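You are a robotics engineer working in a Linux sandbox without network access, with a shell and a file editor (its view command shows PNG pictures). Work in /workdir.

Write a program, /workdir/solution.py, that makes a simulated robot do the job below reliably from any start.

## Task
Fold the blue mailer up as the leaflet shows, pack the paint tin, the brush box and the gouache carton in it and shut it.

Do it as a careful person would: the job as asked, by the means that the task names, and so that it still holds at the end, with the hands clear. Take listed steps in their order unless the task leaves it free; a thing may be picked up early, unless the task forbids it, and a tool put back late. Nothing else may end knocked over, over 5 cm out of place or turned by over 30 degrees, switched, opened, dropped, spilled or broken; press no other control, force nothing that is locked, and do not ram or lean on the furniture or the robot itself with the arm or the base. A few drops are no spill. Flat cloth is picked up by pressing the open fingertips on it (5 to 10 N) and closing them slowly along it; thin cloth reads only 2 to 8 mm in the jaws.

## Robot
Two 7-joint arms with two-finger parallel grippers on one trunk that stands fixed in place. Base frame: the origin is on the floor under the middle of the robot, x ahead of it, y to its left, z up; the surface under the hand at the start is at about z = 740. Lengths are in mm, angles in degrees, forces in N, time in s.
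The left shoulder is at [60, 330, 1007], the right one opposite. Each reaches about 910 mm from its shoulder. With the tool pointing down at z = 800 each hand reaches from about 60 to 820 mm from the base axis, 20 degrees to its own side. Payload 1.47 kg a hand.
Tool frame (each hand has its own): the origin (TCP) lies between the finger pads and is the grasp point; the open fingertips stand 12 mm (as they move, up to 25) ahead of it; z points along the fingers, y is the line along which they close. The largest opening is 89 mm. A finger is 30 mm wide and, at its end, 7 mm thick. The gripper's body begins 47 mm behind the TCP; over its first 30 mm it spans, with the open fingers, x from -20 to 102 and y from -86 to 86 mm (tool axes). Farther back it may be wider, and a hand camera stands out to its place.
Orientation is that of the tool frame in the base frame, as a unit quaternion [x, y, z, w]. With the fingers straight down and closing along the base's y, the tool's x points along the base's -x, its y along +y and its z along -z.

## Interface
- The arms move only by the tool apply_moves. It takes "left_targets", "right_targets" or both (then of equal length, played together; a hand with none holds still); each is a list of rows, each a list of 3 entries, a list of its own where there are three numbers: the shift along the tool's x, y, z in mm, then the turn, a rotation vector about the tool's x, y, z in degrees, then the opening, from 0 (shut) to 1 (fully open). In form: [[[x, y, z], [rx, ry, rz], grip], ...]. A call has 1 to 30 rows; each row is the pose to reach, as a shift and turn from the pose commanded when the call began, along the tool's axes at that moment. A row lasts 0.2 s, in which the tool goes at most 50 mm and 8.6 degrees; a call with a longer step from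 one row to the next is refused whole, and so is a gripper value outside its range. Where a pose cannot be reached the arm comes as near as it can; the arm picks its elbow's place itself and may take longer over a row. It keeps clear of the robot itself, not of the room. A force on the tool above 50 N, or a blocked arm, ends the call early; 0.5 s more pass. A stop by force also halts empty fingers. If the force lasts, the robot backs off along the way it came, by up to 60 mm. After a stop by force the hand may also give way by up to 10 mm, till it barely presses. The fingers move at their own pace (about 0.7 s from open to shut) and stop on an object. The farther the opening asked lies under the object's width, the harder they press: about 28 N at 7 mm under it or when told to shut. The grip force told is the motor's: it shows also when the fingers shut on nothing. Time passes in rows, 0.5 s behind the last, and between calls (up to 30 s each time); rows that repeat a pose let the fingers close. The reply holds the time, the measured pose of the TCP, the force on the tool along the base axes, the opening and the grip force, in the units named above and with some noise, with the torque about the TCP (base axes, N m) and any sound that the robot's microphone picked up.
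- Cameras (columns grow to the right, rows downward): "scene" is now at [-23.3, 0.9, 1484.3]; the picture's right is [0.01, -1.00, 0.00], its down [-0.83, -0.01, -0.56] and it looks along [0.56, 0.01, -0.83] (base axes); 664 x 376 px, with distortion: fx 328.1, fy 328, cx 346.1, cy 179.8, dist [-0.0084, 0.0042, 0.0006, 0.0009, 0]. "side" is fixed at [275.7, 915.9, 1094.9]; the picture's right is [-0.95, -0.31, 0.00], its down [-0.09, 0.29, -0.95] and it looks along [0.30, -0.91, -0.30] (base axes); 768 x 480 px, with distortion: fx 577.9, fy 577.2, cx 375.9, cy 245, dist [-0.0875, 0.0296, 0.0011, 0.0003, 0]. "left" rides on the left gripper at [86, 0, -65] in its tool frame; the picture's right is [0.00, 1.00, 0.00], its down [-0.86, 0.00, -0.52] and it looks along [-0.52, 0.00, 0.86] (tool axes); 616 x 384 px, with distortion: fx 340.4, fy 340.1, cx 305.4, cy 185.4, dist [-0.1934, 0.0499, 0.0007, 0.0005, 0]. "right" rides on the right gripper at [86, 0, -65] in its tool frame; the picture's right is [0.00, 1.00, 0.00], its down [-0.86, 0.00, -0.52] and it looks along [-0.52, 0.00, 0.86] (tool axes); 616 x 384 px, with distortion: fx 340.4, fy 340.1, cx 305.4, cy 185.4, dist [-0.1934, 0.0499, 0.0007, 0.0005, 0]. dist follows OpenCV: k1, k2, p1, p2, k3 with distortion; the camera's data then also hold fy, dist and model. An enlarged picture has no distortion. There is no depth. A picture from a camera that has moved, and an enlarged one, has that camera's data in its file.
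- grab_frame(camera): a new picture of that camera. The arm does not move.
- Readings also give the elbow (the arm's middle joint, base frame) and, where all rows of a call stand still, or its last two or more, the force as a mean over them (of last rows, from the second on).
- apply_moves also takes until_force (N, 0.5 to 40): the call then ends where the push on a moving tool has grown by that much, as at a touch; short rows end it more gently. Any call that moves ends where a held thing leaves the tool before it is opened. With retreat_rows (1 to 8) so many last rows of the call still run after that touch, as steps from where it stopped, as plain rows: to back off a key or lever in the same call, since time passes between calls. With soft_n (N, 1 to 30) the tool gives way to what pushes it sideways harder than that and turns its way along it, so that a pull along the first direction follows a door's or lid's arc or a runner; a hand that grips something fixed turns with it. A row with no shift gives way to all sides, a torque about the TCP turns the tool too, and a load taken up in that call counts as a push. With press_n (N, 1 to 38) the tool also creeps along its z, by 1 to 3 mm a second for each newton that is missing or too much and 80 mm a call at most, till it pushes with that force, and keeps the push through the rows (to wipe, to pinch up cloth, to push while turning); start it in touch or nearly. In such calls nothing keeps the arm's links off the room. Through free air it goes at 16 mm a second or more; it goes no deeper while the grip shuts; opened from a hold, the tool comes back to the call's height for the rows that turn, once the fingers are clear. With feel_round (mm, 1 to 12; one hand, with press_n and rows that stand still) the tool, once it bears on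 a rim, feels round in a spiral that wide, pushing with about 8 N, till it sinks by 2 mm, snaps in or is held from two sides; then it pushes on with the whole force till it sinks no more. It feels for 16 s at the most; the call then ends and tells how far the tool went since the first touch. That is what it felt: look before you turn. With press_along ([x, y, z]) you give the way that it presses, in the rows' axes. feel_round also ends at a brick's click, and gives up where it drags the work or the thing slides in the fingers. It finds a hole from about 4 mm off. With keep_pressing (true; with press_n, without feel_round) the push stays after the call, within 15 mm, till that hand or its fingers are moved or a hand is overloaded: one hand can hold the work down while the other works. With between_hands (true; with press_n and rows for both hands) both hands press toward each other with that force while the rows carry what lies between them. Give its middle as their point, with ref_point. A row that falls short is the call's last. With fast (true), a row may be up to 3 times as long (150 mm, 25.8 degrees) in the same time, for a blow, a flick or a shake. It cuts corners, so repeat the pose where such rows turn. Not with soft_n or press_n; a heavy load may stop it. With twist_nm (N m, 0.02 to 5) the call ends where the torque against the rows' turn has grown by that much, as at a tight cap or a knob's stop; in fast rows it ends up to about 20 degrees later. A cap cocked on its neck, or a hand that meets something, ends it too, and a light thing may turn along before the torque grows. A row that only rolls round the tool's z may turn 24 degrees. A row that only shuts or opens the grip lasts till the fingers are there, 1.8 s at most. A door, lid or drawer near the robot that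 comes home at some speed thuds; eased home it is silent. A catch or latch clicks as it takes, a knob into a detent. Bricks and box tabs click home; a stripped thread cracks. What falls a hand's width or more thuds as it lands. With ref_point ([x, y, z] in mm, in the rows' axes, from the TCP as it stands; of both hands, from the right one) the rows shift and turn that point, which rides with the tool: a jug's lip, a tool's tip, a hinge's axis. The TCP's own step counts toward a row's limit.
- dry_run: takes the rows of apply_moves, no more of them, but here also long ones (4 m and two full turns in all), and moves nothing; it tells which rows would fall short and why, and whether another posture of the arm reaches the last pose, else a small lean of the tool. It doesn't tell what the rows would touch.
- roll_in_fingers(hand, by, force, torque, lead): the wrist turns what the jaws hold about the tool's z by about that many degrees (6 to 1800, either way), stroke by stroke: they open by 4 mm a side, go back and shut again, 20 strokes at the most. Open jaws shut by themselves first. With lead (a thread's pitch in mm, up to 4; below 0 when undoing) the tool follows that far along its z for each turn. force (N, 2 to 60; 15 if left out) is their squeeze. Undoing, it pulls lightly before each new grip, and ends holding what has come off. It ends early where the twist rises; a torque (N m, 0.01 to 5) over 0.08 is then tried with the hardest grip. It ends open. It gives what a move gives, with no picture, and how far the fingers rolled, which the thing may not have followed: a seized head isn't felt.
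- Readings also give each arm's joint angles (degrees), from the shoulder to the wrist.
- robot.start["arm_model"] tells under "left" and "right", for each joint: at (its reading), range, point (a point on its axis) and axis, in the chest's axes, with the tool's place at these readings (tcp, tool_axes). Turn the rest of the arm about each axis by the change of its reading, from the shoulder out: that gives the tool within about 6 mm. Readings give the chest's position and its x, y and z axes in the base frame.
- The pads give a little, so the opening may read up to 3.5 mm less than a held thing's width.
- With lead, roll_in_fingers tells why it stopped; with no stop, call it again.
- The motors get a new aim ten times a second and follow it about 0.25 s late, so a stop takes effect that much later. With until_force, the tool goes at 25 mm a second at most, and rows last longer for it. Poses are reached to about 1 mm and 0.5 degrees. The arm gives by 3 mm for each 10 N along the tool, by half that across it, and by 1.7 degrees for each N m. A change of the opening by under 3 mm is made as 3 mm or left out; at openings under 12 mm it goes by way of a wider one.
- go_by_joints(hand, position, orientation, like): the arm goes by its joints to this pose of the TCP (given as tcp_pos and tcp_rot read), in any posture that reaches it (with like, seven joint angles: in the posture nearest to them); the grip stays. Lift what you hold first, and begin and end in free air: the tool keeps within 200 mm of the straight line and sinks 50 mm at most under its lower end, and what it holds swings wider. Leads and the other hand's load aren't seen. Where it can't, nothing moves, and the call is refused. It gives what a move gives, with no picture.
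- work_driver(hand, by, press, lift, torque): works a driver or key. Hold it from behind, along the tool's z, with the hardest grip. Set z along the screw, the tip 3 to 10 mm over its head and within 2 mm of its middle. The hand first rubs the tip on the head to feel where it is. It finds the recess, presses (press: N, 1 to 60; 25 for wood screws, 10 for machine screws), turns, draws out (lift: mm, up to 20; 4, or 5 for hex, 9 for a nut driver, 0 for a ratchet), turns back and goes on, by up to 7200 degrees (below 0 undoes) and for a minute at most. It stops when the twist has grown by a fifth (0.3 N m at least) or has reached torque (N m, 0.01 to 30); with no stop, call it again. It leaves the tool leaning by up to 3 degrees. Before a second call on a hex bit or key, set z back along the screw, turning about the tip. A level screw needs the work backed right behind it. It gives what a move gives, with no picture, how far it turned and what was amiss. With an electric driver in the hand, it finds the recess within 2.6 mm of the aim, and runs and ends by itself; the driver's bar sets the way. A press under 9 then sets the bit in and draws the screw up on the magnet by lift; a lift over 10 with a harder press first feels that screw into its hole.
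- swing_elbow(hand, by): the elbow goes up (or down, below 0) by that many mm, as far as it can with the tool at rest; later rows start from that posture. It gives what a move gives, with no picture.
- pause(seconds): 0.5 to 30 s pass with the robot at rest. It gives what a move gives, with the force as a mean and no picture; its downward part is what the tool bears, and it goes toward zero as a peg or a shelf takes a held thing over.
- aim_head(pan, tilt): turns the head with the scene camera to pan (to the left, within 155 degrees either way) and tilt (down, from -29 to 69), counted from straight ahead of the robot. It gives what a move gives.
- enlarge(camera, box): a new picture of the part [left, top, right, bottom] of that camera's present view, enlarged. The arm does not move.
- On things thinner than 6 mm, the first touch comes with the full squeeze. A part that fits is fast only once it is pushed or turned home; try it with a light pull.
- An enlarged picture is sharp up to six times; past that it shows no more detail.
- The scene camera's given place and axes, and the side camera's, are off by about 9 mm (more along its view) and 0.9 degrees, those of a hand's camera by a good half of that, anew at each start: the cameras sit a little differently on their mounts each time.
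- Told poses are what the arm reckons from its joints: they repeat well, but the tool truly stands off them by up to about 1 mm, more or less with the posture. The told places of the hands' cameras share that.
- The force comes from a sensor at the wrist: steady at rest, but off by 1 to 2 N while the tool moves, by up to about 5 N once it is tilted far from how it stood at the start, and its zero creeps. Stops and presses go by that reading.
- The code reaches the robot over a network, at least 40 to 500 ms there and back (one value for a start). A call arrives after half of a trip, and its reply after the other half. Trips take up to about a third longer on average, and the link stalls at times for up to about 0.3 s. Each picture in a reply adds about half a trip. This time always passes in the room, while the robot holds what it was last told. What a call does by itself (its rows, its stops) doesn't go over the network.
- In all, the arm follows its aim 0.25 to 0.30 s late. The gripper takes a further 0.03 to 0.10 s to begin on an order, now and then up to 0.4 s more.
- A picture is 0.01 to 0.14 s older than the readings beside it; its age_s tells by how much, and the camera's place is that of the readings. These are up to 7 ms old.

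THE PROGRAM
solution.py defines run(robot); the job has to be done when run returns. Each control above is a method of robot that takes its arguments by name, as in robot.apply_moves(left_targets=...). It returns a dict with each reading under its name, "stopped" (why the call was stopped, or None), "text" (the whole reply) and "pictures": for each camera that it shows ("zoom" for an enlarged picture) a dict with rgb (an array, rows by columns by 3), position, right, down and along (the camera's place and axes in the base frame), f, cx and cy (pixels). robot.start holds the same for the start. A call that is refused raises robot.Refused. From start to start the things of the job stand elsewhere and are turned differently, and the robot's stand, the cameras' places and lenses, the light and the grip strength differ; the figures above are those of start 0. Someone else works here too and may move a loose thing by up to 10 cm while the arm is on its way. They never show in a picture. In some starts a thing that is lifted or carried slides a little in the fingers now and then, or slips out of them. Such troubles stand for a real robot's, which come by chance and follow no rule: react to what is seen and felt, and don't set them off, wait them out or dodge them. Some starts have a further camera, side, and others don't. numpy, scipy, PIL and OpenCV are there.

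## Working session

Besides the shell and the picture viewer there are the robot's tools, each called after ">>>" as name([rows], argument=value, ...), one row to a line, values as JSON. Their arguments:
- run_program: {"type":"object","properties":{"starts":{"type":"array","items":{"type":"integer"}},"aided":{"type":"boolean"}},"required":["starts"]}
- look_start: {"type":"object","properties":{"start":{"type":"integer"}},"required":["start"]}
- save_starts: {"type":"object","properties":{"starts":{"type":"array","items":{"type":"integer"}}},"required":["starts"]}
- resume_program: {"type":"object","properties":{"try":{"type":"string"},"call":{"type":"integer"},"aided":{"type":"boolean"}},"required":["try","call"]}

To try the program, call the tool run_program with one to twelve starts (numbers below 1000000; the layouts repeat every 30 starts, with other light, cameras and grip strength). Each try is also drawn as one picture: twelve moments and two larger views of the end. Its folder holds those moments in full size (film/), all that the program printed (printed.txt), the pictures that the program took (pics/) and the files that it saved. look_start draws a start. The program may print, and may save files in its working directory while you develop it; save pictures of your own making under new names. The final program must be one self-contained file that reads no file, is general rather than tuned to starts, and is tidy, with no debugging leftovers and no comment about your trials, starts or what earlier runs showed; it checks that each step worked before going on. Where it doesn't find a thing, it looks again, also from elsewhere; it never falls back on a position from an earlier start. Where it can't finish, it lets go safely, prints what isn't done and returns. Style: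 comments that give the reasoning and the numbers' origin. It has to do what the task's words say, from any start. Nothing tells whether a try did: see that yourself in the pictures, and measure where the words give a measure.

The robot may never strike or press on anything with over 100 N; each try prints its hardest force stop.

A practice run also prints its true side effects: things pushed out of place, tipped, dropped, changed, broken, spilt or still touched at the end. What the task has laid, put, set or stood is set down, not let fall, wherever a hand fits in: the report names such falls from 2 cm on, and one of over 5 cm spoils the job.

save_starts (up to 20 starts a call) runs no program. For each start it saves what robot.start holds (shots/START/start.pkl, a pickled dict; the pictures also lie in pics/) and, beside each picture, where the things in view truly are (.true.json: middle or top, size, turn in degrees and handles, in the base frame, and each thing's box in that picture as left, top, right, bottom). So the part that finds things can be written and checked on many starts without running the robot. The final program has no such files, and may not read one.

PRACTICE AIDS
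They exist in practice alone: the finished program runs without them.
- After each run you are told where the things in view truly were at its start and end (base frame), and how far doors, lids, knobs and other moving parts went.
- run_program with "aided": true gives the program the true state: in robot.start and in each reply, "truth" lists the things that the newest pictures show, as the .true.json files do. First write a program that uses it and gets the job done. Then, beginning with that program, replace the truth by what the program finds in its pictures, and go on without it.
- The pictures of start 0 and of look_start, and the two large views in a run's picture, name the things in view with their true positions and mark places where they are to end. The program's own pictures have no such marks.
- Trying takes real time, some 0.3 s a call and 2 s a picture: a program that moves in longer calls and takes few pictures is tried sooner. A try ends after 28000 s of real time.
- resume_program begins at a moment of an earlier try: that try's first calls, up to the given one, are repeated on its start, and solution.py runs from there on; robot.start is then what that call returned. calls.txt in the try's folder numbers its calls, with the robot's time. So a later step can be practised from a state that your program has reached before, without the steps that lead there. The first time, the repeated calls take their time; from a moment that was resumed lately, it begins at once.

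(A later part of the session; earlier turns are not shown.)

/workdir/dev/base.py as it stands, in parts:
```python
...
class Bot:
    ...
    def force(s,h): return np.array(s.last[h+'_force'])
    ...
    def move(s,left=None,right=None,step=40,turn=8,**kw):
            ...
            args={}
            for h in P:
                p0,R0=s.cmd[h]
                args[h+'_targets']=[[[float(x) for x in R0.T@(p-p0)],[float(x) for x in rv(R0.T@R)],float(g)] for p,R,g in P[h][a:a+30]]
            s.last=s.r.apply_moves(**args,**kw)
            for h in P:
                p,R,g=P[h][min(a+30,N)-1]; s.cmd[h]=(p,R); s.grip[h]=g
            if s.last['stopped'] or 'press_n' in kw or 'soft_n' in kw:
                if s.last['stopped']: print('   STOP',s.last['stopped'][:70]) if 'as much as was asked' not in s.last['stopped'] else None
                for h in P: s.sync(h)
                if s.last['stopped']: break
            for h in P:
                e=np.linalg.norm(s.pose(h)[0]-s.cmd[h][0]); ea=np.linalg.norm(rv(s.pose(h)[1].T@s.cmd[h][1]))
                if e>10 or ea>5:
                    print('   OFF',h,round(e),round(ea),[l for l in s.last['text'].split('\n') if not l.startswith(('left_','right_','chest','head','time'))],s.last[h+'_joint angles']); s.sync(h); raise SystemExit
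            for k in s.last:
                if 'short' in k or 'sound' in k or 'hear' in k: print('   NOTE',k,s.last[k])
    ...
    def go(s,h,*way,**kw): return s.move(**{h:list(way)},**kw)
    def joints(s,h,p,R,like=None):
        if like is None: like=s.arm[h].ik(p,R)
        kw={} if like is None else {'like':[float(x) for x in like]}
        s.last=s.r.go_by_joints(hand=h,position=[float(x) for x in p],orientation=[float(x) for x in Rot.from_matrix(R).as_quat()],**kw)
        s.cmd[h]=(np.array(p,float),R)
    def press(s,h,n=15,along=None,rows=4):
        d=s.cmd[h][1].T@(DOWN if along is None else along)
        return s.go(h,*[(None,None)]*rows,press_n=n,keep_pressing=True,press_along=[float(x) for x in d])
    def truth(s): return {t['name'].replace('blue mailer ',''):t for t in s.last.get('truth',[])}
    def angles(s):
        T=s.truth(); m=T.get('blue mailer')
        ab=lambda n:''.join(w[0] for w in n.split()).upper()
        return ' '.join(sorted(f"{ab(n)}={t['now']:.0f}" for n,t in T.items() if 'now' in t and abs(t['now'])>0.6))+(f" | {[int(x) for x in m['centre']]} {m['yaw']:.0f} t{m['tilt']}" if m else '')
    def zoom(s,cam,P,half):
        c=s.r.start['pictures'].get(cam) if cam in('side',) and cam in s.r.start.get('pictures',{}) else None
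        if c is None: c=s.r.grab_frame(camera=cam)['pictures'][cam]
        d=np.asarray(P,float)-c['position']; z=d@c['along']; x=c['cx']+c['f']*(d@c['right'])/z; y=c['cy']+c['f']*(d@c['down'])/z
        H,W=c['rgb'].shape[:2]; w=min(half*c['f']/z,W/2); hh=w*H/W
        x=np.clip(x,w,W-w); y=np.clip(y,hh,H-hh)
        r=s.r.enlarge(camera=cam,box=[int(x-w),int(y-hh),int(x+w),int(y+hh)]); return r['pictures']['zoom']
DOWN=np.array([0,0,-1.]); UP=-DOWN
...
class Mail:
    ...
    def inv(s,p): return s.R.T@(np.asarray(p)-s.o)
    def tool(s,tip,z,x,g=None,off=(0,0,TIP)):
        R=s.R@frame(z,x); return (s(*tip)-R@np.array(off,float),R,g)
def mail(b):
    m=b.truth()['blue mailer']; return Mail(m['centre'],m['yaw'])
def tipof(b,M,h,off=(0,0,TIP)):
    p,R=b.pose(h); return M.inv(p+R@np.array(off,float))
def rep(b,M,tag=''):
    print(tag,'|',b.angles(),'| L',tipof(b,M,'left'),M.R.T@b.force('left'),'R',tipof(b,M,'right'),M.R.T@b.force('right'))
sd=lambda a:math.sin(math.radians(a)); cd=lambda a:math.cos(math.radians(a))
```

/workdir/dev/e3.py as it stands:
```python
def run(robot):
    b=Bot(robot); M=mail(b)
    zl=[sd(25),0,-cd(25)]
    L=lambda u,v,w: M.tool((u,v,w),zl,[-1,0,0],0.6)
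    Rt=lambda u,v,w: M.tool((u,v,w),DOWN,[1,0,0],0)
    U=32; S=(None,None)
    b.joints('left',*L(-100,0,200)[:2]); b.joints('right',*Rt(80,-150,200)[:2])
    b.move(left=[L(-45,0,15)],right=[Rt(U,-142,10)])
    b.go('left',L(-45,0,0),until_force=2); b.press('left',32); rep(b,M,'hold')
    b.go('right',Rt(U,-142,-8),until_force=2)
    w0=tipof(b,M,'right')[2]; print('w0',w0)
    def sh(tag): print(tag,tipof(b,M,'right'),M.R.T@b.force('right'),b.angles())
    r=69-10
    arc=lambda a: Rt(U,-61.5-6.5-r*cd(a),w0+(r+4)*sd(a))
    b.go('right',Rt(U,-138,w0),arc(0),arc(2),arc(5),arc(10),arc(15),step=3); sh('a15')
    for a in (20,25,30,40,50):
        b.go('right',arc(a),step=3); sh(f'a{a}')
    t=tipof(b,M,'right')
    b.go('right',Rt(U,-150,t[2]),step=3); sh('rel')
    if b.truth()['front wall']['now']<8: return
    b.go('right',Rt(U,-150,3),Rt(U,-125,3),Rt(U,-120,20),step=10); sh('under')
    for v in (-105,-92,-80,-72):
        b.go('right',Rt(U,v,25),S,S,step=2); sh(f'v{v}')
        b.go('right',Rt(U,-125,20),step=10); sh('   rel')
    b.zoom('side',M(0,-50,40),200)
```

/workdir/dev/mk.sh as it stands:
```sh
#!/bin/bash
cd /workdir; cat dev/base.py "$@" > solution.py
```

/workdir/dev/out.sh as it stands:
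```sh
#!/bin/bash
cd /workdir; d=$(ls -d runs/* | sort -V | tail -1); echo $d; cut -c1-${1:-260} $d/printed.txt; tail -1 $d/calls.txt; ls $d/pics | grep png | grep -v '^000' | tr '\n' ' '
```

>>> run_program(starts=[2], aided=true)

```text
start 2: the program ran to its end; ended at 36 s after 13 calls; force stops 1, the hardest at 50 N; side effects: kit mailer is still touched; picture: runs/011_start2/film.png
truly, at the start (base frame, mm): blue mailer middle [402.0, 117.0, 741.0], turned -103.0 degrees; paint tin middle [336.0, -410.0, 757.0], turned 132.0 degrees; blue mailer inside top [406.0, 116.0, 743.0], turned -103.0 degrees; brush box middle [394.0, -358.0, 757.0], turned 132.0 degrees; gouache carton middle [445.0, -313.0, 757.0], turned 132.0 degrees; blue mailer right outer wall middle [372.0, -18.0, 741.0], turned to 0.0 degrees (shut 90.0, open 0.0); blue mailer front wall middle [308.0, 138.0, 741.0], turned to 0.0 degrees (shut 90.0, open 0.0); blue mailer back wall middle [496.0, 96.0, 741.0], turned to -0.0 degrees (shut 90.0, open 0.0); blue mailer right front ear middle [282.0, 13.0, 741.0], turned to -0.0 degrees (shut 90.0, open 0.0); blue mailer right wall top middle [364.0, -55.0, 741.0], turned to 0.0 degrees (shut 90.0, open 0.0); blue mailer right back ear middle [466.0, -28.0, 741.0], turned to 0.0 degrees (shut 90.0, open 0.0); goods board middle [389.0, -363.0, 744.0], turned 132.0 degrees; blue mailer right inner wall middle [355.0, -91.0, 741.0], turned to 0.0 degrees (shut 90.0, open 0.0); blue mailer left outer wall middle [432.0, 252.0, 741.0], turned to 0.0 degrees (shut 90.0, open 0.0); blue mailer left front ear middle [337.0, 262.0, 741.0], turned to -0.0 degrees (shut 90.0, open 0.0); blue mailer left back ear middle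 [522.0, 221.0, 741.0], turned to 0.0 degrees (shut 90.0, open 0.0)
truly, at the end (base frame, mm): blue mailer middle [406.0, 117.0, 741.0], turned -102.0 degrees; paint tin middle [336.0, -410.0, 757.0], turned 132.0 degrees; blue mailer inside top [410.0, 116.0, 743.0], turned -102.0 degrees; brush box middle [394.0, -358.0, 757.0], turned 132.0 degrees; gouache carton middle [445.0, -313.0, 757.0], turned 132.0 degrees; blue mailer left outer wall middle [433.0, 252.0, 742.0], turned to 0.3 degrees (shut 90.0, open 0.0); blue mailer front wall middle [312.0, 136.0, 741.0], turned to 0.0 degrees (shut 90.0, open 0.0); blue mailer back wall middle [500.0, 98.0, 742.0], turned to 0.0 degrees (shut 90.0, open 0.0); blue mailer left back ear middle [524.0, 223.0, 742.0], turned to 0.0 degrees (shut 90.0, open 0.0); blue mailer left front ear middle [339.0, 261.0, 742.0], turned to 0.0 degrees (shut 90.0, open 0.0); blue mailer left wall top middle [441.0, 289.0, 742.0], turned to -0.1 degrees (shut 90.0, open 0.0); blue mailer right front ear middle [288.0, 11.0, 742.0], turned to 0.0 degrees (shut 90.0, open 0.0); blue mailer left inner wall middle [448.0, 326.0, 742.0], turned to -0.0 degrees (shut 90.0, open 0.0); blue mailer right outer wall middle [378.0, -18.0, 742.0], turned to 0.3 degrees (shut 90.0, open 0.0); blue mailer lid middle [593.0, 79.0, 742.0], turned to -0.0 degrees (shut 90.0, open 0.0); blue mailer left lid wing middle [617.0, 194.0, 742.0], turned to 0.0 degrees (shut 90.0, open 0.0)
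truly, parts that move: blue mailer right outer wall turns from 90 (shut) to 0 (open) degrees: 0 at the start, 0 to 0.3 on the way, 0.3 at the end; blue mailer front wall turns from 90 (shut) to 0 (open) degrees: 0 at the start, 0 to 0 on the way, 0 at the end; blue mailer back wall turns from 90 (shut) to 0 (open) degrees: -0 at the start, -0 to -0 on the way, 0 at the end; blue mailer right front ear turns from 90 (shut) to 0 (open) degrees: -0 at the start, -0 to -0 on the way, 0 at the end; blue mailer right wall top turns from 90 (shut) to 0 (open) degrees: 0 at the start, -0.1 to 0 on the way, -0.1 at the end; blue mailer right back ear turns from 90 (shut) to 0 (open) degrees: 0 at the start, 0 to 0 on the way, 0 at the end; blue mailer right inner wall turns from 90 (shut) to 0 (open) degrees: 0 at the start, 0 to 0 on the way, 0 at the end; blue mailer left outer wall turns from 90 (shut) to 0 (open) degrees: 0 at the start, 0 to 0.3 on the way, 0.3 at the end
hold |  | [402, 117, 741] -103 t0 | L [-44.7   1.6   6.3] [ 0.9 -7.  33. ] R [  32.5 -142.    10.5] [ 0.4 -0.2  0. ]
w0 1.2001920044161807
   STOP stopped in row 7 (left hand): the force on the tool passed its limit a
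a15 [  32.  -133.7    1.1] [ 0.3 -0.4  0.1]  | [406, 117, 741] -102 t0
a20 [  31.3 -123.1   22.3] [-0.1  0.2 -0.1]  | [406, 117, 741] -102 t0
a25 [  32.  -121.6   27.6] [ 0.1 -0.1  0.1]  | [406, 117, 741] -102 t0
a30 [  32.2 -118.6   32.9] [-0.   0.1 -0.2]  | [406, 117, 741] -102 t0
a40 [  31.9 -113.1   41.1] [0. 0. 0.]  | [406, 117, 741] -102 t0
a50 [  31.7 -105.5   49. ] [0.1 0.2 0. ]  | [406, 117, 741] -102 t0
rel [  31.5 -150.    48.8] [0.4 0.3 0.2]  | [406, 117, 741] -102 t0
```

```bash
cd /workdir; sed -i "s/b.press('left',32)/b.press('left',22)/; s/L(-45,0/L(-50,0/g; s/step=3); sh('a15')/step=3); sh('a15'); rep(b,M)/" dev/e3.py; sed -i "s/s.last\['stopped'\]\[:70\]/s.last['stopped'][:200]/" dev/base.py; dev/mk.sh dev/e3.py
```

```text
(no output)
```

>>> run_program(starts=[2], aided=true)

```text
start 2: the program ran to its end; ended at 35 s after 13 calls; force stops 0; side effects: kit mailer is still touched; picture: runs/012_start2/film.png
truly, at the start (base frame, mm): blue mailer middle [402.0, 117.0, 741.0], turned -103.0 degrees; paint tin middle [336.0, -410.0, 757.0], turned 132.0 degrees; blue mailer inside top [406.0, 116.0, 743.0], turned -103.0 degrees; brush box middle [394.0, -358.0, 757.0], turned 132.0 degrees; gouache carton middle [445.0, -313.0, 757.0], turned 132.0 degrees; blue mailer right outer wall middle [372.0, -18.0, 741.0], turned to 0.0 degrees (shut 90.0, open 0.0); blue mailer front wall middle [308.0, 138.0, 741.0], turned to 0.0 degrees (shut 90.0, open 0.0); blue mailer back wall middle [496.0, 96.0, 741.0], turned to -0.0 degrees (shut 90.0, open 0.0); blue mailer right front ear middle [282.0, 13.0, 741.0], turned to -0.0 degrees (shut 90.0, open 0.0); blue mailer right wall top middle [364.0, -55.0, 741.0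], turned to 0.0 degrees (shut 90.0, open 0.0); blue mailer right back ear middle [466.0, -28.0, 741.0], turned to 0.0 degrees (shut 90.0, open 0.0); goods board middle [389.0, -363.0, 744.0], turned 132.0 degrees; blue mailer right inner wall middle [355.0, -91.0, 741.0], turned to 0.0 degrees (shut 90.0, open 0.0); blue mailer left outer wall middle [432.0, 252.0, 741.0], turned to 0.0 degrees (shut 90.0, open 0.0); blue mailer left front ear middle [337.0, 262.0, 741.0], turned to -0.0 degrees (shut 90.0, open 0.0); blue mailer left back ear middle [522.0, 221.0, 741.0], turned to 0.0 degrees (shut 90.0, open 0.0)
truly, at the end (base frame, mm): blue mailer middle [407.0, 117.0, 741.0], turned -101.0 degrees; paint tin middle [336.0, -410.0, 757.0], turned 132.0 degrees; blue mailer inside top [411.0, 116.0, 743.0], turned -101.0 degrees; brush box middle [394.0, -358.0, 757.0], turned 132.0 degrees; gouache carton middle [445.0, -313.0, 757.0], turned 132.0 degrees; blue mailer left outer wall middle [434.0, 252.0, 741.0], turned to 0.0 degrees (shut 90.0, open 0.0); blue mailer front wall middle [313.0, 136.0, 742.0], turned to 0.7 degrees (shut 90.0, open 0.0); blue mailer back wall middle [501.0, 98.0, 741.0], turned to 0.0 degrees (shut 90.0, open 0.0); blue mailer left wall top middle [441.0, 290.0, 742.0], turned to -0.0 degrees (shut 90.0, open 0.0); blue mailer left front ear middle [339.0, 261.0, 742.0], turned to 0.0 degrees (shut 90.0, open 0.0); blue mailer left back ear middle [525.0, 224.0, 742.0], turned to 0.0 degrees (shut 90.0, open 0.0); blue mailer right front ear middle [289.0, 10.0, 742.0], turned to 0.0 degrees (shut 90.0, open 0.0); blue mailer left inner wall middle [448.0, 326.0, 742.0], turned to -0.0 degrees (shut 90.0, open 0.0); blue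 mailer right outer wall middle [380.0, -18.0, 742.0], turned to 0.1 degrees (shut 90.0, open 0.0); blue mailer left lid wing middle [617.0, 196.0, 742.0], turned to 0.0 degrees (shut 90.0, open 0.0); blue mailer lid middle [594.0, 80.0, 742.0], turned to -0.0 degrees (shut 90.0, open 0.0)
truly, parts that move: blue mailer right outer wall turns from 90 (shut) to 0 (open) degrees: 0 at the start, 0 to 0.1 on the way, 0.1 at the end; blue mailer front wall turns from 90 (shut) to 0 (open) degrees: 0 at the start, 0 to 0.7 on the way, 0.7 at the end; blue mailer back wall turns from 90 (shut) to 0 (open) degrees: -0 at the start, -0 to -0 on the way, 0 at the end; blue mailer right front ear turns from 90 (shut) to 0 (open) degrees: -0 at the start, -0 to -0 on the way, 0 at the end; blue mailer right wall top turns from 90 (shut) to 0 (open) degrees: 0 at the start, 0 to 0 on the way, -0 at the end; blue mailer right back ear turns from 90 (shut) to 0 (open) degrees: 0 at the start, 0 to 0 on the way, 0 at the end; blue mailer right inner wall turns from 90 (shut) to 0 (open) degrees: 0 at the start, 0 to 0 on the way, 0 at the end; blue mailer left outer wall turns from 90 (shut) to 0 (open) degrees: 0 at the start, 0 to 0 on the way, 0 at the end
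hold |  | [402, 117, 741] -103 t0 | L [-49.6   1.2   6.7] [ 2.2 -6.1 23.1] R [  32.2 -142.5   10. ] [ 0.2  0.1 -0.1]
w0 0.8002400821080755
a15 [  32.3 -124.3   17.3] [ 0.1  0.3 -0.2] FW=1 | [407, 117, 741] -101 t0
 | FW=1 | [407, 117, 741] -101 t0 | L [-50.5   3.2   6.3] [ 1.2 -3.9 23.3] R [  32.3 -124.3   17.3] [ 0.1  0.3 -0.2]
a20 [  32.3 -123.1   22.2] [-0.1  0.1  0.3] FW=1 | [407, 117, 741] -101 t0
a25 [  31.6 -120.5   27.3] [ 0.2  0.1 -0.3] FW=1 | [407, 117, 741] -101 t0
a30 [  32.3 -118.1   32. ] [ 0.3  0.2 -0.2] FW=1 | [407, 117, 741] -101 t0
a40 [  32.1 -112.6   41.1] [ 0.2  0.1 -0.1] FW=1 | [407, 117, 741] -101 t0
a50 [  32.4 -105.2   48.7] [-0.1 -0.2 -0.1] FW=1 | [407, 117, 741] -101 t0
rel [  32.3 -149.4   49.1] [-0.   0.1 -0.1] FW=1 | [407, 117, 741] -101 t0
```

```bash
cd /workdir; cat > dev/e3.py <<'E'
def run(robot):
    b=Bot(robot); M=mail(b)
    L=lambda u,v,w: M.tool((u,v,w),[0,-sd(12),-cd(12)],[0,1,0],0.7)
    Rt=lambda u,v,w: M.tool((u,v,w),DOWN,[-1,0,0],0)
    U=32; S=(None,None)
    b.joints('left',*L(-40,40,200)[:2]); b.joints('right',*Rt(80,-150,200)[:2])
    b.move(left=[L(U,45,15)],right=[Rt(U,-142,10)])
    b.go('left',L(U,45,-5),until_force=2); b.press('left',22); rep(b,M,'hold')
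    b.go('right',Rt(U,-142,-8),until_force=2)
    w0=tipof(b,M,'right')[2]; print('w0',w0)
    def sh(tag): print(tag,tipof(b,M,'right'),M.R.T@b.force('right'),b.angles())
    r=69-9
    arc=lambda a: Rt(U,-61.5-6.5-r*cd(a),w0+(r+4)*sd(a))
    b.go('right',Rt(U,-138,w0),arc(0),S,S,step=3); sh('a0')
    for a in (5,10,15,20,25,30,40,50):
        b.go('right',arc(a),step=2); sh(f'a{a}')
    t=tipof(b,M,'right')
    b.go('right',Rt(U,-150,t[2]),step=3); sh('rel')
    if b.truth()['front wall']['now']<8: return
    b.go('right',Rt(U,-150,3),Rt(U,-125,3),Rt(U,-120,20),step=10); sh('under')
    for v in (-105,-92,-80,-72):
        b.go('right',Rt(U,v,25),S,S,step=2); sh(f'v{v}')
        b.go('right',Rt(U,-125,20),step=10); sh('   rel')
    b.zoom('side',M(0,-50,40),200)
E
dev/mk.sh dev/e3.py
```

```text
(no output)
```

>>> run_program(starts=[2], aided=true)

```text
start 2: the program ran to its end; ended at 33 s after 15 calls; force stops 0; side effects: kit mailer is still touched; kit mailer front is still touched; picture: runs/013_start2/film.png
truly, at the start (base frame, mm): blue mailer middle [402.0, 117.0, 741.0], turned -103.0 degrees; paint tin middle [336.0, -410.0, 757.0], turned 132.0 degrees; blue mailer inside top [406.0, 116.0, 743.0], turned -103.0 degrees; brush box middle [394.0, -358.0, 757.0], turned 132.0 degrees; gouache carton middle [445.0, -313.0, 757.0], turned 132.0 degrees; blue mailer right outer wall middle [372.0, -18.0, 741.0], turned to 0.0 degrees (shut 90.0, open 0.0); blue mailer front wall middle [308.0, 138.0, 741.0], turned to 0.0 degrees (shut 90.0, open 0.0); blue mailer back wall middle [496.0, 96.0, 741.0], turned to -0.0 degrees (shut 90.0, open 0.0); blue mailer right front ear middle [282.0, 13.0, 741.0], turned to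 -0.0 degrees (shut 90.0, open 0.0); blue mailer right wall top middle [364.0, -55.0, 741.0], turned to 0.0 degrees (shut 90.0, open 0.0); blue mailer right back ear middle [466.0, -28.0, 741.0], turned to 0.0 degrees (shut 90.0, open 0.0); goods board middle [389.0, -363.0, 744.0], turned 132.0 degrees; blue mailer right inner wall middle [355.0, -91.0, 741.0], turned to 0.0 degrees (shut 90.0, open 0.0); blue mailer left outer wall middle [432.0, 252.0, 741.0], turned to 0.0 degrees (shut 90.0, open 0.0); blue mailer left front ear middle [337.0, 262.0, 741.0], turned to -0.0 degrees (shut 90.0, open 0.0); blue mailer left back ear middle [522.0, 221.0, 741.0], turned to 0.0 degrees (shut 90.0, open 0.0)
truly, at the end (base frame, mm): blue mailer middle [409.0, 115.0, 745.0], turned -103.0 degrees; paint tin middle [336.0, -410.0, 757.0], turned 132.0 degrees; blue mailer inside top [413.0, 114.0, 746.0], turned -103.0 degrees; brush box middle [394.0, -358.0, 757.0], turned 132.0 degrees; gouache carton middle [445.0, -313.0, 757.0], turned 132.0 degrees; blue mailer back wall middle [503.0, 93.0, 741.0], turned to 3.0 degrees (shut 90.0, open 0.0); blue mailer front wall middle [323.0, 135.0, 769.0], turned to 35.4 degrees (shut 90.0, open 0.0); blue mailer right back ear middle [473.0, -31.0, 741.0], turned to 0.1 degrees (shut 90.0, open 0.0); blue mailer right front ear middle [295.0, 10.0, 768.0], turned to 0.0 degrees (shut 90.0, open 0.0); blue mailer right outer wall middle [378.0, -20.0, 745.0], turned to 1.3 degrees (shut 90.0, open 0.0); blue mailer lid middle [595.0, 72.0, 742.0], turned to -0.0 degrees (shut 90.0, open 0.0); blue mailer right wall top middle [370.0, -56.0, 746.0], turned to -0.0 degrees (shut 90.0, open 0.0); blue mailer right lid wing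 middle [569.0, -43.0, 742.0], turned to 0.0 degrees (shut 90.0, open 0.0); blue mailer left back ear middle [530.0, 218.0, 742.0], turned to 0.0 degrees (shut 90.0, open 0.0); blue mailer left front ear middle [353.0, 259.0, 768.0], turned to -0.0 degrees (shut 90.0, open 0.0); blue mailer left outer wall middle [440.0, 249.0, 745.0], turned to 1.1 degrees (shut 90.0, open 0.0)
truly, parts that move: blue mailer right outer wall turns from 90 (shut) to 0 (open) degrees: 0 at the start, 0 to 1.5 on the way, 1.3 at the end; blue mailer front wall turns from 90 (shut) to 0 (open) degrees: 0 at the start, -0.1 to 35.4 on the way, 35.4 at the end; blue mailer back wall turns from 90 (shut) to 0 (open) degrees: -0 at the start, -0 to 8.8 on the way, 3 at the end; blue mailer right front ear turns from 90 (shut) to 0 (open) degrees: -0 at the start, -0 to -0 on the way, 0 at the end; blue mailer right wall top turns from 90 (shut) to 0 (open) degrees: 0 at the start, 0 to 0 on the way, -0 at the end; blue mailer right back ear turns from 90 (shut) to 0 (open) degrees: 0 at the start, 0 to 0.1 on the way, 0.1 at the end; blue mailer right inner wall turns from 90 (shut) to 0 (open) degrees: 0 at the start, 0 to 0 on the way, 0 at the end; blue mailer left outer wall turns from 90 (shut) to 0 (open) degrees: 0 at the start, 0 to 1.4 on the way, 1.1 at the end
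hold |  | [402, 117, 742] -103 t0 | L [32.9 46.4  0.7] [-1.9 -8.7 22.5] R [  32.1 -142.3   10. ] [ 0.3  0.1 -0.2]
w0 1.200048001248092
a0 [  31.8 -132.2    1. ] [ 0.7 -6.7  1. ]  | [406, 116, 742] -103 t0
a5 [  32.1 -132.     5.5] [ 0.1 -6.5 -0.3] BW=1 FW=1 | [406, 115, 743] -103 t1
a10 [  32.3 -131.6   10.8] [-0.4 -6.4 -0.2] BW=2 FW=2 | [406, 115, 744] -103 t2
a15 [  32.4 -130.5   15.5] [ 1.5 -8.2 -0.5] BW=4 FW=3 | [407, 115, 745] -103 t3
a20 [  32.4 -129.5   21.5] [-0.2 -8.1  0.3] BW=5 FW=4 ROW=1 | [407, 115, 747] -103 t5
a25 [  32.5 -128.7   26.2] [  0.4 -10.5   0.4] BW=6 FW=5 LOW=1 ROW=1 | [407, 115, 748] -103 t6
a30 [  32.5 -127.3   31.8] [  1.2 -12.    0.6] BW=7 FW=6 LOW=1 ROW=1 | [407, 115, 749] -103 t7
a40 [  31.6 -123.6   41.7] [  1.9 -15.1   2. ] BW=9 FW=10 LOW=1 ROW=1 | [409, 115, 751] -103 t9
   OFF right 10 1 ["right joints allow a turn about the tool's z of: [230.0, -200.0]"] [60.8, 17.6, 2.3, 121.8, 0.4, 40.9, -15.0]
```

```bash
cd /workdir; cat > dev/e3.py <<'E'
def run(robot):
    b=Bot(robot); M=mail(b)
    L=lambda u,v,w: M.tool((u,v,w),[0,-sd(30),-cd(30)],[0,1,0],0.7)
    Rt=lambda u,v,w,t=0: M.tool((u,v,w),[0,sd(t),-cd(t)],[-1,0,0],0)
    U=32; S=(None,None)
    b.joints('left',*L(-40,40,200)[:2]); b.joints('right',*Rt(80,-150,200)[:2])
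    b.move(left=[L(U,-15,20)],right=[Rt(U,-142,10)])
    b.go('left',L(U,-15,-5),until_force=2); b.press('left',22); rep(b,M,'hold')
    b.go('right',Rt(U,-142,-8),until_force=2)
    w0=tipof(b,M,'right')[2]; print('w0',w0)
    def sh(tag):
        f=-M.R.T@b.force('right'); t=tipof(b,M,'right'); m=b.truth()['blue mailer']; c=M.inv(m['centre'])
        print(tag,t,f,f"M={(f[1]*(t[2]-2.5)+f[2]*(c[1]-61.5-t[1]-6.5))/1000:.3f}",b.angles())
    r=69-9
    arc=lambda a: Rt(U,-61.5-6.5-r*cd(a),w0+(r+4)*sd(a))
    b.go('right',Rt(U,-138,w0),arc(0),S,S,step=3); sh('a0')
    for a in (5,10,15,20,25,30,35):
        b.go('right',arc(a),S,S,step=2); sh(f'a{a}')
    t=tipof(b,M,'right')
    b.go('right',Rt(U,-150,t[2]),step=3); sh('rel')
    if b.truth()['front wall']['now']<8: return
    b.go('right',Rt(U,-150,3),Rt(U,-122,3),Rt(U,-118,20,10),Rt(U,-118,25,30),step=10); sh('under')
    for v in (-105,-92,-80,-72,-64,-56):
        b.go('right',Rt(U,v,35,30),S,S,step=2); sh(f'v{v}')
        b.go('right',Rt(U,-125,30,30),step=10); sh('   rel')
    b.zoom('side',M(0,-50,40),200)
E
dev/mk.sh dev/e3.py
```

```text
(no output)
```

>>> run_program(starts=[2], aided=true)

```text
start 2: the program ran to its end; ended at 35 s after 15 calls; force stops 0; side effects: kit mailer is still touched; picture: runs/014_start2/film.png
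truly, at the start (base frame, mm): blue mailer middle [402.0, 117.0, 741.0], turned -103.0 degrees; paint tin middle [336.0, -410.0, 757.0], turned 132.0 degrees; blue mailer inside top [406.0, 116.0, 743.0], turned -103.0 degrees; brush box middle [394.0, -358.0, 757.0], turned 132.0 degrees; gouache carton middle [445.0, -313.0, 757.0], turned 132.0 degrees; blue mailer right outer wall middle [372.0, -18.0, 741.0], turned to 0.0 degrees (shut 90.0, open 0.0); blue mailer front wall middle [308.0, 138.0, 741.0], turned to 0.0 degrees (shut 90.0, open 0.0); blue mailer back wall middle [496.0, 96.0, 741.0], turned to -0.0 degrees (shut 90.0, open 0.0); blue mailer right front ear middle [282.0, 13.0, 741.0], turned to -0.0 degrees (shut 90.0, open 0.0); blue mailer right wall top middle [364.0, -55.0, 741.0], turned to 0.0 degrees (shut 90.0, open 0.0); blue mailer right back ear middle [466.0, -28.0, 741.0], turned to 0.0 degrees (shut 90.0, open 0.0); goods board middle [389.0, -363.0, 744.0], turned 132.0 degrees; blue mailer right inner wall middle [355.0, -91.0, 741.0], turned to 0.0 degrees (shut 90.0, open 0.0); blue mailer left outer wall middle [432.0, 252.0, 741.0], turned to 0.0 degrees (shut 90.0, open 0.0); blue mailer left front ear middle [337.0, 262.0, 741.0], turned to -0.0 degrees (shut 90.0, open 0.0); blue mailer left back ear middle [522.0, 221.0, 741.0], turned to 0.0 degrees (shut 90.0, open 0.0)
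truly, at the end (base frame, mm): blue mailer middle [402.0, 117.0, 741.0], turned -102.0 degrees; paint tin middle [336.0, -410.0, 757.0], turned 132.0 degrees; blue mailer inside top [406.0, 116.0, 743.0], turned -102.0 degrees; brush box middle [394.0, -358.0, 757.0], turned 132.0 degrees; gouache carton middle [445.0, -313.0, 757.0], turned 132.0 degrees; blue mailer front wall middle [309.0, 137.0, 741.0], turned to 0.0 degrees (shut 90.0, open 0.0); blue mailer back wall middle [496.0, 96.0, 741.0], turned to 0.0 degrees (shut 90.0, open 0.0); blue mailer right outer wall middle [372.0, -18.0, 741.0], turned to 0.0 degrees (shut 90.0, open 0.0); blue mailer right front ear middle [282.0, 13.0, 742.0], turned to 0.0 degrees (shut 90.0, open 0.0); blue mailer right back ear middle [467.0, -28.0, 741.0], turned to 0.0 degrees (shut 90.0, open 0.0); blue mailer right wall top middle [364.0, -55.0, 742.0], turned to -0.0 degrees (shut 90.0, open 0.0); blue mailer left outer wall middle [432.0, 251.0, 741.0], turned to 0.0 degrees (shut 90.0, open 0.0); blue mailer left front ear middle [337.0, 262.0, 742.0], turned to 0.0 degrees (shut 90.0, open 0.0); blue mailer right inner wall middle [356.0, -91.0, 742.0], turned to -0.0 degrees (shut 90.0, open 0.0); blue mailer left back ear middle [522.0, 221.0, 742.0], turned to 0.0 degrees (shut 90.0, open 0.0); blue mailer lid middle [588.0, 75.0, 742.0], turned to -0.0 degrees (shut 90.0, open 0.0)
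truly, parts that move: blue mailer right outer wall turns from 90 (shut) to 0 (open) degrees: 0 at the start, 0 to 0 on the way, 0 at the end; blue mailer front wall turns from 90 (shut) to 0 (open) degrees: 0 at the start, 0 to 0 on the way, 0 at the end; blue mailer back wall turns from 90 (shut) to 0 (open) degrees: -0 at the start, -0 to -0 on the way, 0 at the end; blue mailer right front ear turns from 90 (shut) to 0 (open) degrees: -0 at the start, -0 to -0 on the way, 0 at the end; blue mailer right wall top turns from 90 (shut) to 0 (open) degrees: 0 at the start, 0 to 0 on the way, -0 at the end; blue mailer right back ear turns from 90 (shut) to 0 (open) degrees: 0 at the start, 0 to 0 on the way, 0 at the end; blue mailer right inner wall turns from 90 (shut) to 0 (open) degrees: 0 at the start, 0 to 0 on the way, -0 at the end; blue mailer left outer wall turns from 90 (shut) to 0 (open) degrees: 0 at the start, 0 to 0 on the way, 0 at the end
hold |  | [402, 117, 741] -103 t0 | L [ 32.8 -15.7   6.4] [-2.7 -8.2 22.9] R [  31.9 -142.    10.3] [0.2 0.1 0. ]
w0 1.2000479567909679
a0 [  30.5 -129.4    3.7] [ 0.6  2.8 -4.6] M=-0.279  | [402, 117, 741] -103 t0
a5 [  31.8 -127.3    6.2] [-0.2 -0.   0.4] M=0.024  | [402, 117, 741] -103 t0
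a10 [  32.1 -126.4   11.9] [-0.2  0.1 -0.5] M=-0.029  | [402, 117, 741] -103 t0
a15 [  31.4 -125.1   17.3] [ 0.2 -0.3 -0.1] M=-0.010  | [402, 117, 741] -103 t0
a20 [  31.5 -123.6   22.7] [-0.   0.1  0. ] M=0.002  | [402, 117, 741] -103 t0
a25 [  32.3 -121.8   28. ] [-0.   0.2 -0.2] M=-0.006  | [402, 117, 741] -103 t0
a30 [  32.1 -119.4   32.7] [-0.1  0.2  0.2] M=0.015  | [402, 117, 741] -103 t0
a35 [  32.  -116.6   37.8] [ 0.1 -0.2 -0.1] M=-0.011  | [402, 117, 741] -102 t0
rel [  32.1 -150.2   37.2] [-0.2 -0.  -0.2] M=-0.018  | [402, 117, 741] -102 t0
```

```bash
cd /workdir; dev/out.sh 200 | head -12
```

```text
runs/014_start2
hold |  | [402, 117, 741] -103 t0 | L [ 32.8 -15.7   6.4] [-2.7 -8.2 22.9] R [  31.9 -142.    10.3] [0.2 0.1 0. ]
w0 1.2000479567909679
a0 [  30.5 -129.4    3.7] [ 0.6  2.8 -4.6] M=-0.279  | [402, 117, 741] -103 t0
a5 [  31.8 -127.3    6.2] [-0.2 -0.   0.4] M=0.024  | [402, 117, 741] -103 t0
a10 [  32.1 -126.4   11.9] [-0.2  0.1 -0.5] M=-0.029  | [402, 117, 741] -103 t0
a15 [  31.4 -125.1   17.3] [ 0.2 -0.3 -0.1] M=-0.010  | [402, 117, 741] -103 t0
a20 [  31.5 -123.6   22.7] [-0.   0.1  0. ] M=0.002  | [402, 117, 741] -103 t0
a25 [  32.3 -121.8   28. ] [-0.   0.2 -0.2] M=-0.006  | [402, 117, 741] -103 t0
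a30 [  32.1 -119.4   32.7] [-0.1  0.2  0.2] M=0.015  | [402, 117, 741] -103 t0
a35 [  32.  -116.6   37.8] [ 0.1 -0.2 -0.1] M=-0.011  | [402, 117, 741] -102 t0
rel [  32.1 -150.2   37.2] [-0.2 -0.  -0.2] M=-0.018  | [402, 117, 741] -102 t0
```

```bash
cd /workdir; cat > dev/e4.py <<'E'
def run(robot):
    b=Bot(robot); M=Mail((0,0),0); S=(None,None); h='right'
    T=lambda x,w,ax,g=0: M.tool((x,-120,w),DOWN,ax,g)
    b.joints(h,*T(330,60,[1,0,0])[:2]); b.go(h,T(330,8,[1,0,0]),S,S,S)
    for g in (1,0.7,0.4,0.2,0):
        b.go(h,T(330,6,[1,0,0],g),S,S,S,S); b.go(h,T(330,-20,[1,0,0],g),until_force=3); b.go(h,S,S,S,S,press_n=4); print('g',g,b.last[h+'_opening'],tipof(b,M,h),b.force(h))
    w0=tipof(b,M,h)[2]; b.go(h,T(330,10,[1,0,0]))
    for name,ax in (('side',[1,0,0]),('back',[0,1,0])):
        b.go(h,T(240,10,ax)); x=240
        for d in (20,12,8,5,3,2,1.2):
            b.go(h,T(x,w0-d,ax)); b.go(h,T(x+70,w0-d,ax),until_force=3)
            b.go(h,S,S,S,press_n=4,press_along=[float(a) for a in b.cmd[h][1].T@[1,0,0]])
            t=tipof(b,M,h); print(name,d,t[0].round(1),(w0-t[2]).round(1),b.force(h)); x=t[0]-5
            b.go(h,T(x,t[2],ax))
        b.go(h,T(240,10,ax))
E
dev/mk.sh dev/e4.py
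```

```text
(no output)
```

>>> run_program(starts=[0], aided=true)

```text
start 0: the program ran to its end; ended at 105 s after 78 calls; force stops 0; side effects: none; picture: runs/015_start0/film.png
truly, at the start (base frame, mm): blue mailer middle [510.0, 226.0, 741.0], turned -120.0 degrees; paint tin middle [546.0, -226.0, 757.0], turned -57.0 degrees; blue mailer inside top [514.0, 224.0, 743.0], turned -120.0 degrees; brush box middle [480.0, -268.0, 757.0], turned -57.0 degrees; gouache carton middle [424.0, -304.0, 757.0], turned -57.0 degrees; blue mailer right front ear middle [365.0, 163.0, 741.0], turned to -0.0 degrees (shut 90.0, open 0.0); blue mailer right outer wall middle [441.0, 107.0, 741.0], turned to 0.0 degrees (shut 90.0, open 0.0); blue mailer right wall top middle [422.0, 74.0, 741.0], turned to 0.0 degrees (shut 90.0, open 0.0); blue mailer front wall middle [427.0, 274.0, 741.0], turned to 0.0 degrees (shut 90.0, open 0.0); goods board middle [487.0, -264.0, 744.0], turned -57.0 degrees; blue mailer right inner wall middle [404.0, 42.0, 741.0], turned to 0.0 degrees (shut 90.0, open 0.0); blue mailer right back ear middle [529.0, 69.0, 741.0], turned to 0.0 degrees (shut 90.0, open 0.0); blue mailer back wall middle [594.0, 178.0, 741.0], turned to -0.0 degrees (shut 90.0, open 0.0); blue mailer left front ear middle [492.0, 384.0, 741.0], turned to -0.0 degrees (shut 90.0, open 0.0); blue mailer left outer wall middle [579.0, 346.0, 741.0], turned to 0.0 degrees (shut 90.0, open 0.0); blue mailer right lid wing middle [617.0, 29.0, 741.0], turned to 0.0 degrees (shut 90.0, open 0.0)
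truly, at the end (base frame, mm): blue mailer middle [510.0, 226.0, 741.0], turned -120.0 degrees; paint tin middle [546.0, -226.0, 757.0], turned -57.0 degrees; blue mailer inside top [514.0, 224.0, 743.0], turned -120.0 degrees; brush box middle [480.0, -268.0, 757.0], turned -57.0 degrees; gouache carton middle [424.0, -304.0, 757.0], turned -57.0 degrees; blue mailer right inner wall middle [404.0, 42.0, 741.0], turned to 0.0 degrees (shut 90.0, open 0.0); blue mailer right wall top middle [422.0, 74.0, 741.0], turned to 0.0 degrees (shut 90.0, open 0.0); goods board middle [487.0, -264.0, 744.0], turned -57.0 degrees; blue mailer right front ear middle [365.0, 163.0, 741.0], turned to -0.0 degrees (shut 90.0, open 0.0); blue mailer right outer wall middle [441.0, 107.0, 741.0], turned to 0.0 degrees (shut 90.0, open 0.0); blue mailer front wall middle [427.0, 274.0, 741.0], turned to 0.0 degrees (shut 90.0, open 0.0); blue mailer right back ear middle [529.0, 69.0, 741.0], turned to 0.0 degrees (shut 90.0, open 0.0); blue mailer back wall middle [594.0, 178.0, 741.0], turned to -0.0 degrees (shut 90.0, open 0.0); blue mailer left front ear middle [492.0, 384.0, 741.0], turned to -0.0 degrees (shut 90.0, open 0.0); blue mailer left outer wall middle [579.0, 346.0, 741.0], turned to 0.0 degrees (shut 90.0, open 0.0); blue mailer right lid wing middle [617.0, 29.0, 741.0], turned to 0.0 degrees (shut 90.0, open 0.0)
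truly, parts that move: blue mailer right front ear turns from 90 (shut) to 0 (open) degrees: -0 at the start, -0 to -0 on the way, -0 at the end; blue mailer right outer wall turns from 90 (shut) to 0 (open) degrees: 0 at the start, 0 to 0 on the way, 0 at the end; blue mailer right wall top turns from 90 (shut) to 0 (open) degrees: 0 at the start, 0 to 0 on the way, 0 at the end; blue mailer front wall turns from 90 (shut) to 0 (open) degrees: 0 at the start, 0 to 0 on the way, 0 at the end; blue mailer right inner wall turns from 90 (shut) to 0 (open) degrees: 0 at the start, 0 to 0 on the way, 0 at the end; blue mailer right back ear turns from 90 (shut) to 0 (open) degrees: 0 at the start, 0 to 0 on the way, 0 at the end; blue mailer back wall turns from 90 (shut) to 0 (open) degrees: -0 at the start, -0 to -0 on the way, -0 at the end; blue mailer left front ear turns from 90 (shut) to 0 (open) degrees: -0 at the start, -0 to -0 on the way, -0 at the end
g 1 88.8 [ 330.2 -119.3  -11.7] [-1.9  0.6  5. ]
g 0.7 62.4 [ 330.  -120.4   -3.3] [-0.6 -0.7  3.4]
g 0.4 35.9 [ 329.7 -120.2    0.4] [-1.6 -1.5  5.2]
g 0.2 17.3 [ 330.6 -119.8    1.4] [-1.7  0.4  4.9]
g 0 0.0 [ 329.2 -120.3    0.3] [-1.5 -1.4  5.5]
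side 20 255.0 21.2 [-5.8  0.9  1.6]
side 12 255.0 12.4 [-5.5  1.   1.7]
side 8 255.0 7.6 [-5.3  0.8  1.9]
side 5 255.0 5.4 [-5.6  0.6  1.6]
side 3 255.1 2.8 [-5.9  0.7  1.4]
side 2 254.9 1.7 [-5.6  0.2  2.9]
side 1.2 255.0 1.4 [-3.1  0.5  0.3]
back 20 256.9 20.0 [-5.5  0.7  1.1]
back 12 256.9 12.1 [-5.4  0.7  1.3]
back 8 263.0 7.6 [-5.  -0.6  2.1]
back 5 263.7 5.3 [-5.1  0.9  1.3]
back 3 263.7 3.1 [-5.4  0.9  1.3]
back 2 263.6 2.1 [-5.2  1.1  1.3]
back 1.2 263.8 1.3 [-3.5  0.3  0.6]
```

```bash
cd /workdir; sed -i "s/b.go('right',Rt(U,-138,w0),arc(0),S,S,step=3)/b.go('right',Rt(U,-140,w0-1.2),Rt(U,-129,w0-1.2),S,S,step=2)/" dev/e3.py; dev/mk.sh dev/e3.py
```

```text
(no output)
```

>>> run_program(starts=[2], aided=true)

```text
start 2: the program ran to its end; ended at 36 s after 15 calls; force stops 0; side effects: kit mailer is still touched; picture: runs/016_start2/film.png
truly, at the start (base frame, mm): blue mailer middle [402.0, 117.0, 741.0], turned -103.0 degrees; paint tin middle [336.0, -410.0, 757.0], turned 132.0 degrees; blue mailer inside top [406.0, 116.0, 743.0], turned -103.0 degrees; brush box middle [394.0, -358.0, 757.0], turned 132.0 degrees; gouache carton middle [445.0, -313.0, 757.0], turned 132.0 degrees; blue mailer right outer wall middle [372.0, -18.0, 741.0], turned to 0.0 degrees (shut 90.0, open 0.0); blue mailer front wall middle [308.0, 138.0, 741.0], turned to 0.0 degrees (shut 90.0, open 0.0); blue mailer back wall middle [496.0, 96.0, 741.0], turned to -0.0 degrees (shut 90.0, open 0.0); blue mailer right front ear middle [282.0, 13.0, 741.0], turned to -0.0 degrees (shut 90.0, open 0.0); blue mailer right wall top middle [364.0, -55.0, 741.0], turned to 0.0 degrees (shut 90.0, open 0.0); blue mailer right back ear middle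 [466.0, -28.0, 741.0], turned to 0.0 degrees (shut 90.0, open 0.0); goods board middle [389.0, -363.0, 744.0], turned 132.0 degrees; blue mailer right inner wall middle [355.0, -91.0, 741.0], turned to 0.0 degrees (shut 90.0, open 0.0); blue mailer left outer wall middle [432.0, 252.0, 741.0], turned to 0.0 degrees (shut 90.0, open 0.0); blue mailer left front ear middle [337.0, 262.0, 741.0], turned to -0.0 degrees (shut 90.0, open 0.0); blue mailer left back ear middle [522.0, 221.0, 741.0], turned to 0.0 degrees (shut 90.0, open 0.0)
truly, at the end (base frame, mm): blue mailer middle [407.0, 115.0, 741.0], turned -102.0 degrees; paint tin middle [336.0, -410.0, 757.0], turned 132.0 degrees; blue mailer inside top [411.0, 114.0, 743.0], turned -102.0 degrees; brush box middle [394.0, -358.0, 757.0], turned 132.0 degrees; gouache carton middle [445.0, -313.0, 757.0], turned 132.0 degrees; blue mailer front wall middle [313.0, 135.0, 741.0], turned to 0.0 degrees (shut 90.0, open 0.0); blue mailer back wall middle [501.0, 94.0, 741.0], turned to 0.0 degrees (shut 90.0, open 0.0); blue mailer right outer wall middle [377.0, -20.0, 742.0], turned to 0.1 degrees (shut 90.0, open 0.0); blue mailer right front ear middle [287.0, 10.0, 742.0], turned to 0.0 degrees (shut 90.0, open 0.0); blue mailer right back ear middle [472.0, -30.0, 742.0], turned to 0.0 degrees (shut 90.0, open 0.0); blue mailer right wall top middle [369.0, -57.0, 742.0], turned to -0.0 degrees (shut 90.0, open 0.0); blue mailer left outer wall middle [436.0, 250.0, 742.0], turned to 0.2 degrees (shut 90.0, open 0.0); blue mailer left front ear middle [341.0, 260.0, 742.0], turned to 0.0 degrees (shut 90.0, open 0.0); blue mailer right inner wall middle [361.0, -93.0, 742.0], turned to -0.0 degrees (shut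 90.0, open 0.0); blue mailer left back ear middle [526.0, 219.0, 742.0], turned to 0.0 degrees (shut 90.0, open 0.0); blue mailer lid middle [593.0, 74.0, 742.0], turned to -0.0 degrees (shut 90.0, open 0.0)
truly, parts that move: blue mailer right outer wall turns from 90 (shut) to 0 (open) degrees: 0 at the start, 0 to 0.2 on the way, 0.1 at the end; blue mailer front wall turns from 90 (shut) to 0 (open) degrees: 0 at the start, 0 to 7.7 on the way, 0 at the end; blue mailer back wall turns from 90 (shut) to 0 (open) degrees: -0 at the start, -0 to -0 on the way, 0 at the end; blue mailer right front ear turns from 90 (shut) to 0 (open) degrees: -0 at the start, -0 to -0 on the way, 0 at the end; blue mailer right wall top turns from 90 (shut) to 0 (open) degrees: 0 at the start, 0 to 0 on the way, -0 at the end; blue mailer right back ear turns from 90 (shut) to 0 (open) degrees: 0 at the start, 0 to 0 on the way, 0 at the end; blue mailer right inner wall turns from 90 (shut) to 0 (open) degrees: 0 at the start, 0 to 0 on the way, -0 at the end; blue mailer left outer wall turns from 90 (shut) to 0 (open) degrees: 0 at the start, 0 to 0.2 on the way, 0.2 at the end
hold |  | [402, 117, 741] -103 t0 | L [ 33.  -15.3   6.3] [-2.4 -9.7 22.6] R [  32.4 -142.4   10. ] [ 0.3  0.2 -0.2]
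w0 0.8000480166136867
a0 [  31.9 -132.4    0.9] [ 0.6  6.5 -2.5] M=-0.179  | [405, 116, 741] -102 t0
a5 [  32.5 -131.3    5. ] [-0.1  6.   0.7] M=0.062 FW=3 | [406, 115, 741] -102 t0
a10 [  32.7 -130.6   10.3] [1.5 5.4 1.6] M=0.151 FW=8 | [407, 115, 741] -102 t0
a15 [  31.9 -125.2   17.9] [ 0.1 -0.2  0. ] M=-0.003  | [407, 115, 741] -102 t0
a20 [  32.1 -123.5   23.1] [-0.2  0.1  0.1] M=0.007  | [407, 115, 741] -102 t0
a25 [  32.2 -121.7   28.3] [ 0.  -0.2  0.1] M=0.001  | [407, 115, 741] -102 t0
a30 [  32.6 -119.2   32.9] [-0.4 -0.2  0.5] M=0.023  | [407, 115, 741] -102 t0
a35 [  32.2 -116.8   37.3] [ 0.3 -0.  -0.2] M=-0.012  | [407, 115, 741] -102 t0
rel [  32.2 -150.1   37.8] [-0.2 -0.  -0.3] M=-0.028  | [407, 115, 741] -102 t0
```

```bash
cd /workdir; dev/out.sh 200 | head -14
```

```text
runs/016_start2
hold |  | [402, 117, 741] -103 t0 | L [ 33.  -15.3   6.3] [-2.4 -9.7 22.6] R [  32.4 -142.4   10. ] [ 0.3  0.2 -0.2]
w0 0.8000480166136867
a0 [  31.9 -132.4    0.9] [ 0.6  6.5 -2.5] M=-0.179  | [405, 116, 741] -102 t0
a5 [  32.5 -131.3    5. ] [-0.1  6.   0.7] M=0.062 FW=3 | [406, 115, 741] -102 t0
a10 [  32.7 -130.6   10.3] [1.5 5.4 1.6] M=0.151 FW=8 | [407, 115, 741] -102 t0
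a15 [  31.9 -125.2   17.9] [ 0.1 -0.2  0. ] M=-0.003  | [407, 115, 741] -102 t0
a20 [  32.1 -123.5   23.1] [-0.2  0.1  0.1] M=0.007  | [407, 115, 741] -102 t0
a25 [  32.2 -121.7   28.3] [ 0.  -0.2  0.1] M=0.001  | [407, 115, 741] -102 t0
a30 [  32.6 -119.2   32.9] [-0.4 -0.2  0.5] M=0.023  | [407, 115, 741] -102 t0
a35 [  32.2 -116.8   37.3] [ 0.3 -0.  -0.2] M=-0.012  | [407, 115, 741] -102 t0
rel [  32.2 -150.1   37.8] [-0.2 -0.  -0.3] M=-0.028  | [407, 115, 741] -102 t0
15 35.6 s apply_moves
```

```bash
cd /workdir; cat > dev/e3.py <<'E'
def run(robot):
    b=Bot(robot); M=mail(b)
    L=lambda u,v,w: M.tool((u,v,w),[0,-sd(30),-cd(30)],[0,1,0],0.7)
    Rt=lambda u,v,w,t=0: M.tool((u,v,w),[0,sd(t),-cd(t)],[-1,0,0],0)
    U=32; S=(None,None)
    b.joints('left',*L(-40,40,200)[:2]); b.joints('right',*Rt(80,-150,200)[:2])
    b.move(left=[L(U,-15,20)],right=[Rt(U,-142,10)])
    b.go('left',L(U,-15,-5),until_force=2)
    p,R=b.cmd['left']; b.go('left',(p+DOWN*9-M.v*12,R),S,S,step=3); rep(b,M,'hold')
    b.go('right',Rt(U,-142,-8),until_force=2)
    w0=tipof(b,M,'right')[2]; print('w0',w0)
    def sh(tag):
        f=-M.R.T@b.force('right'); t=tipof(b,M,'right'); m=b.truth()['blue mailer']; c=M.inv(m['centre'])
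        print(tag,t,f,f"M={(f[1]*(t[2]-2.5)+f[2]*(c[1]-61.5-t[1]-6.5))/1000:.3f}",b.angles(),M.R.T@b.force('left'))
    r=69-12
    arc=lambda a: Rt(U,-61.5-6.5-r*cd(a),w0+(r+4)*sd(a))
    b.go('right',Rt(U,-140,w0-1.2),Rt(U,-126,w0-1.2),S,S,step=2); sh('a0')
    for a in (5,10,15,20,25,30,35):
        b.go('right',arc(a),S,S,step=2); sh(f'a{a}')
    t=tipof(b,M,'right')
    b.go('right',Rt(U,-150,t[2]),step=3); sh('rel')
    if b.truth()['front wall']['now']<8: return
    b.go('right',Rt(U,-150,3),Rt(U,-122,3),Rt(U,-118,20,10),Rt(U,-118,25,30),step=10); sh('under')
    for v in (-105,-92,-80,-72,-64,-56):
        b.go('right',Rt(U,v,35,30),S,S,step=2); sh(f'v{v}')
        b.go('right',Rt(U,-125,30,30),step=10); sh('   rel')
E
dev/mk.sh dev/e3.py
```

```text
(no output)
```

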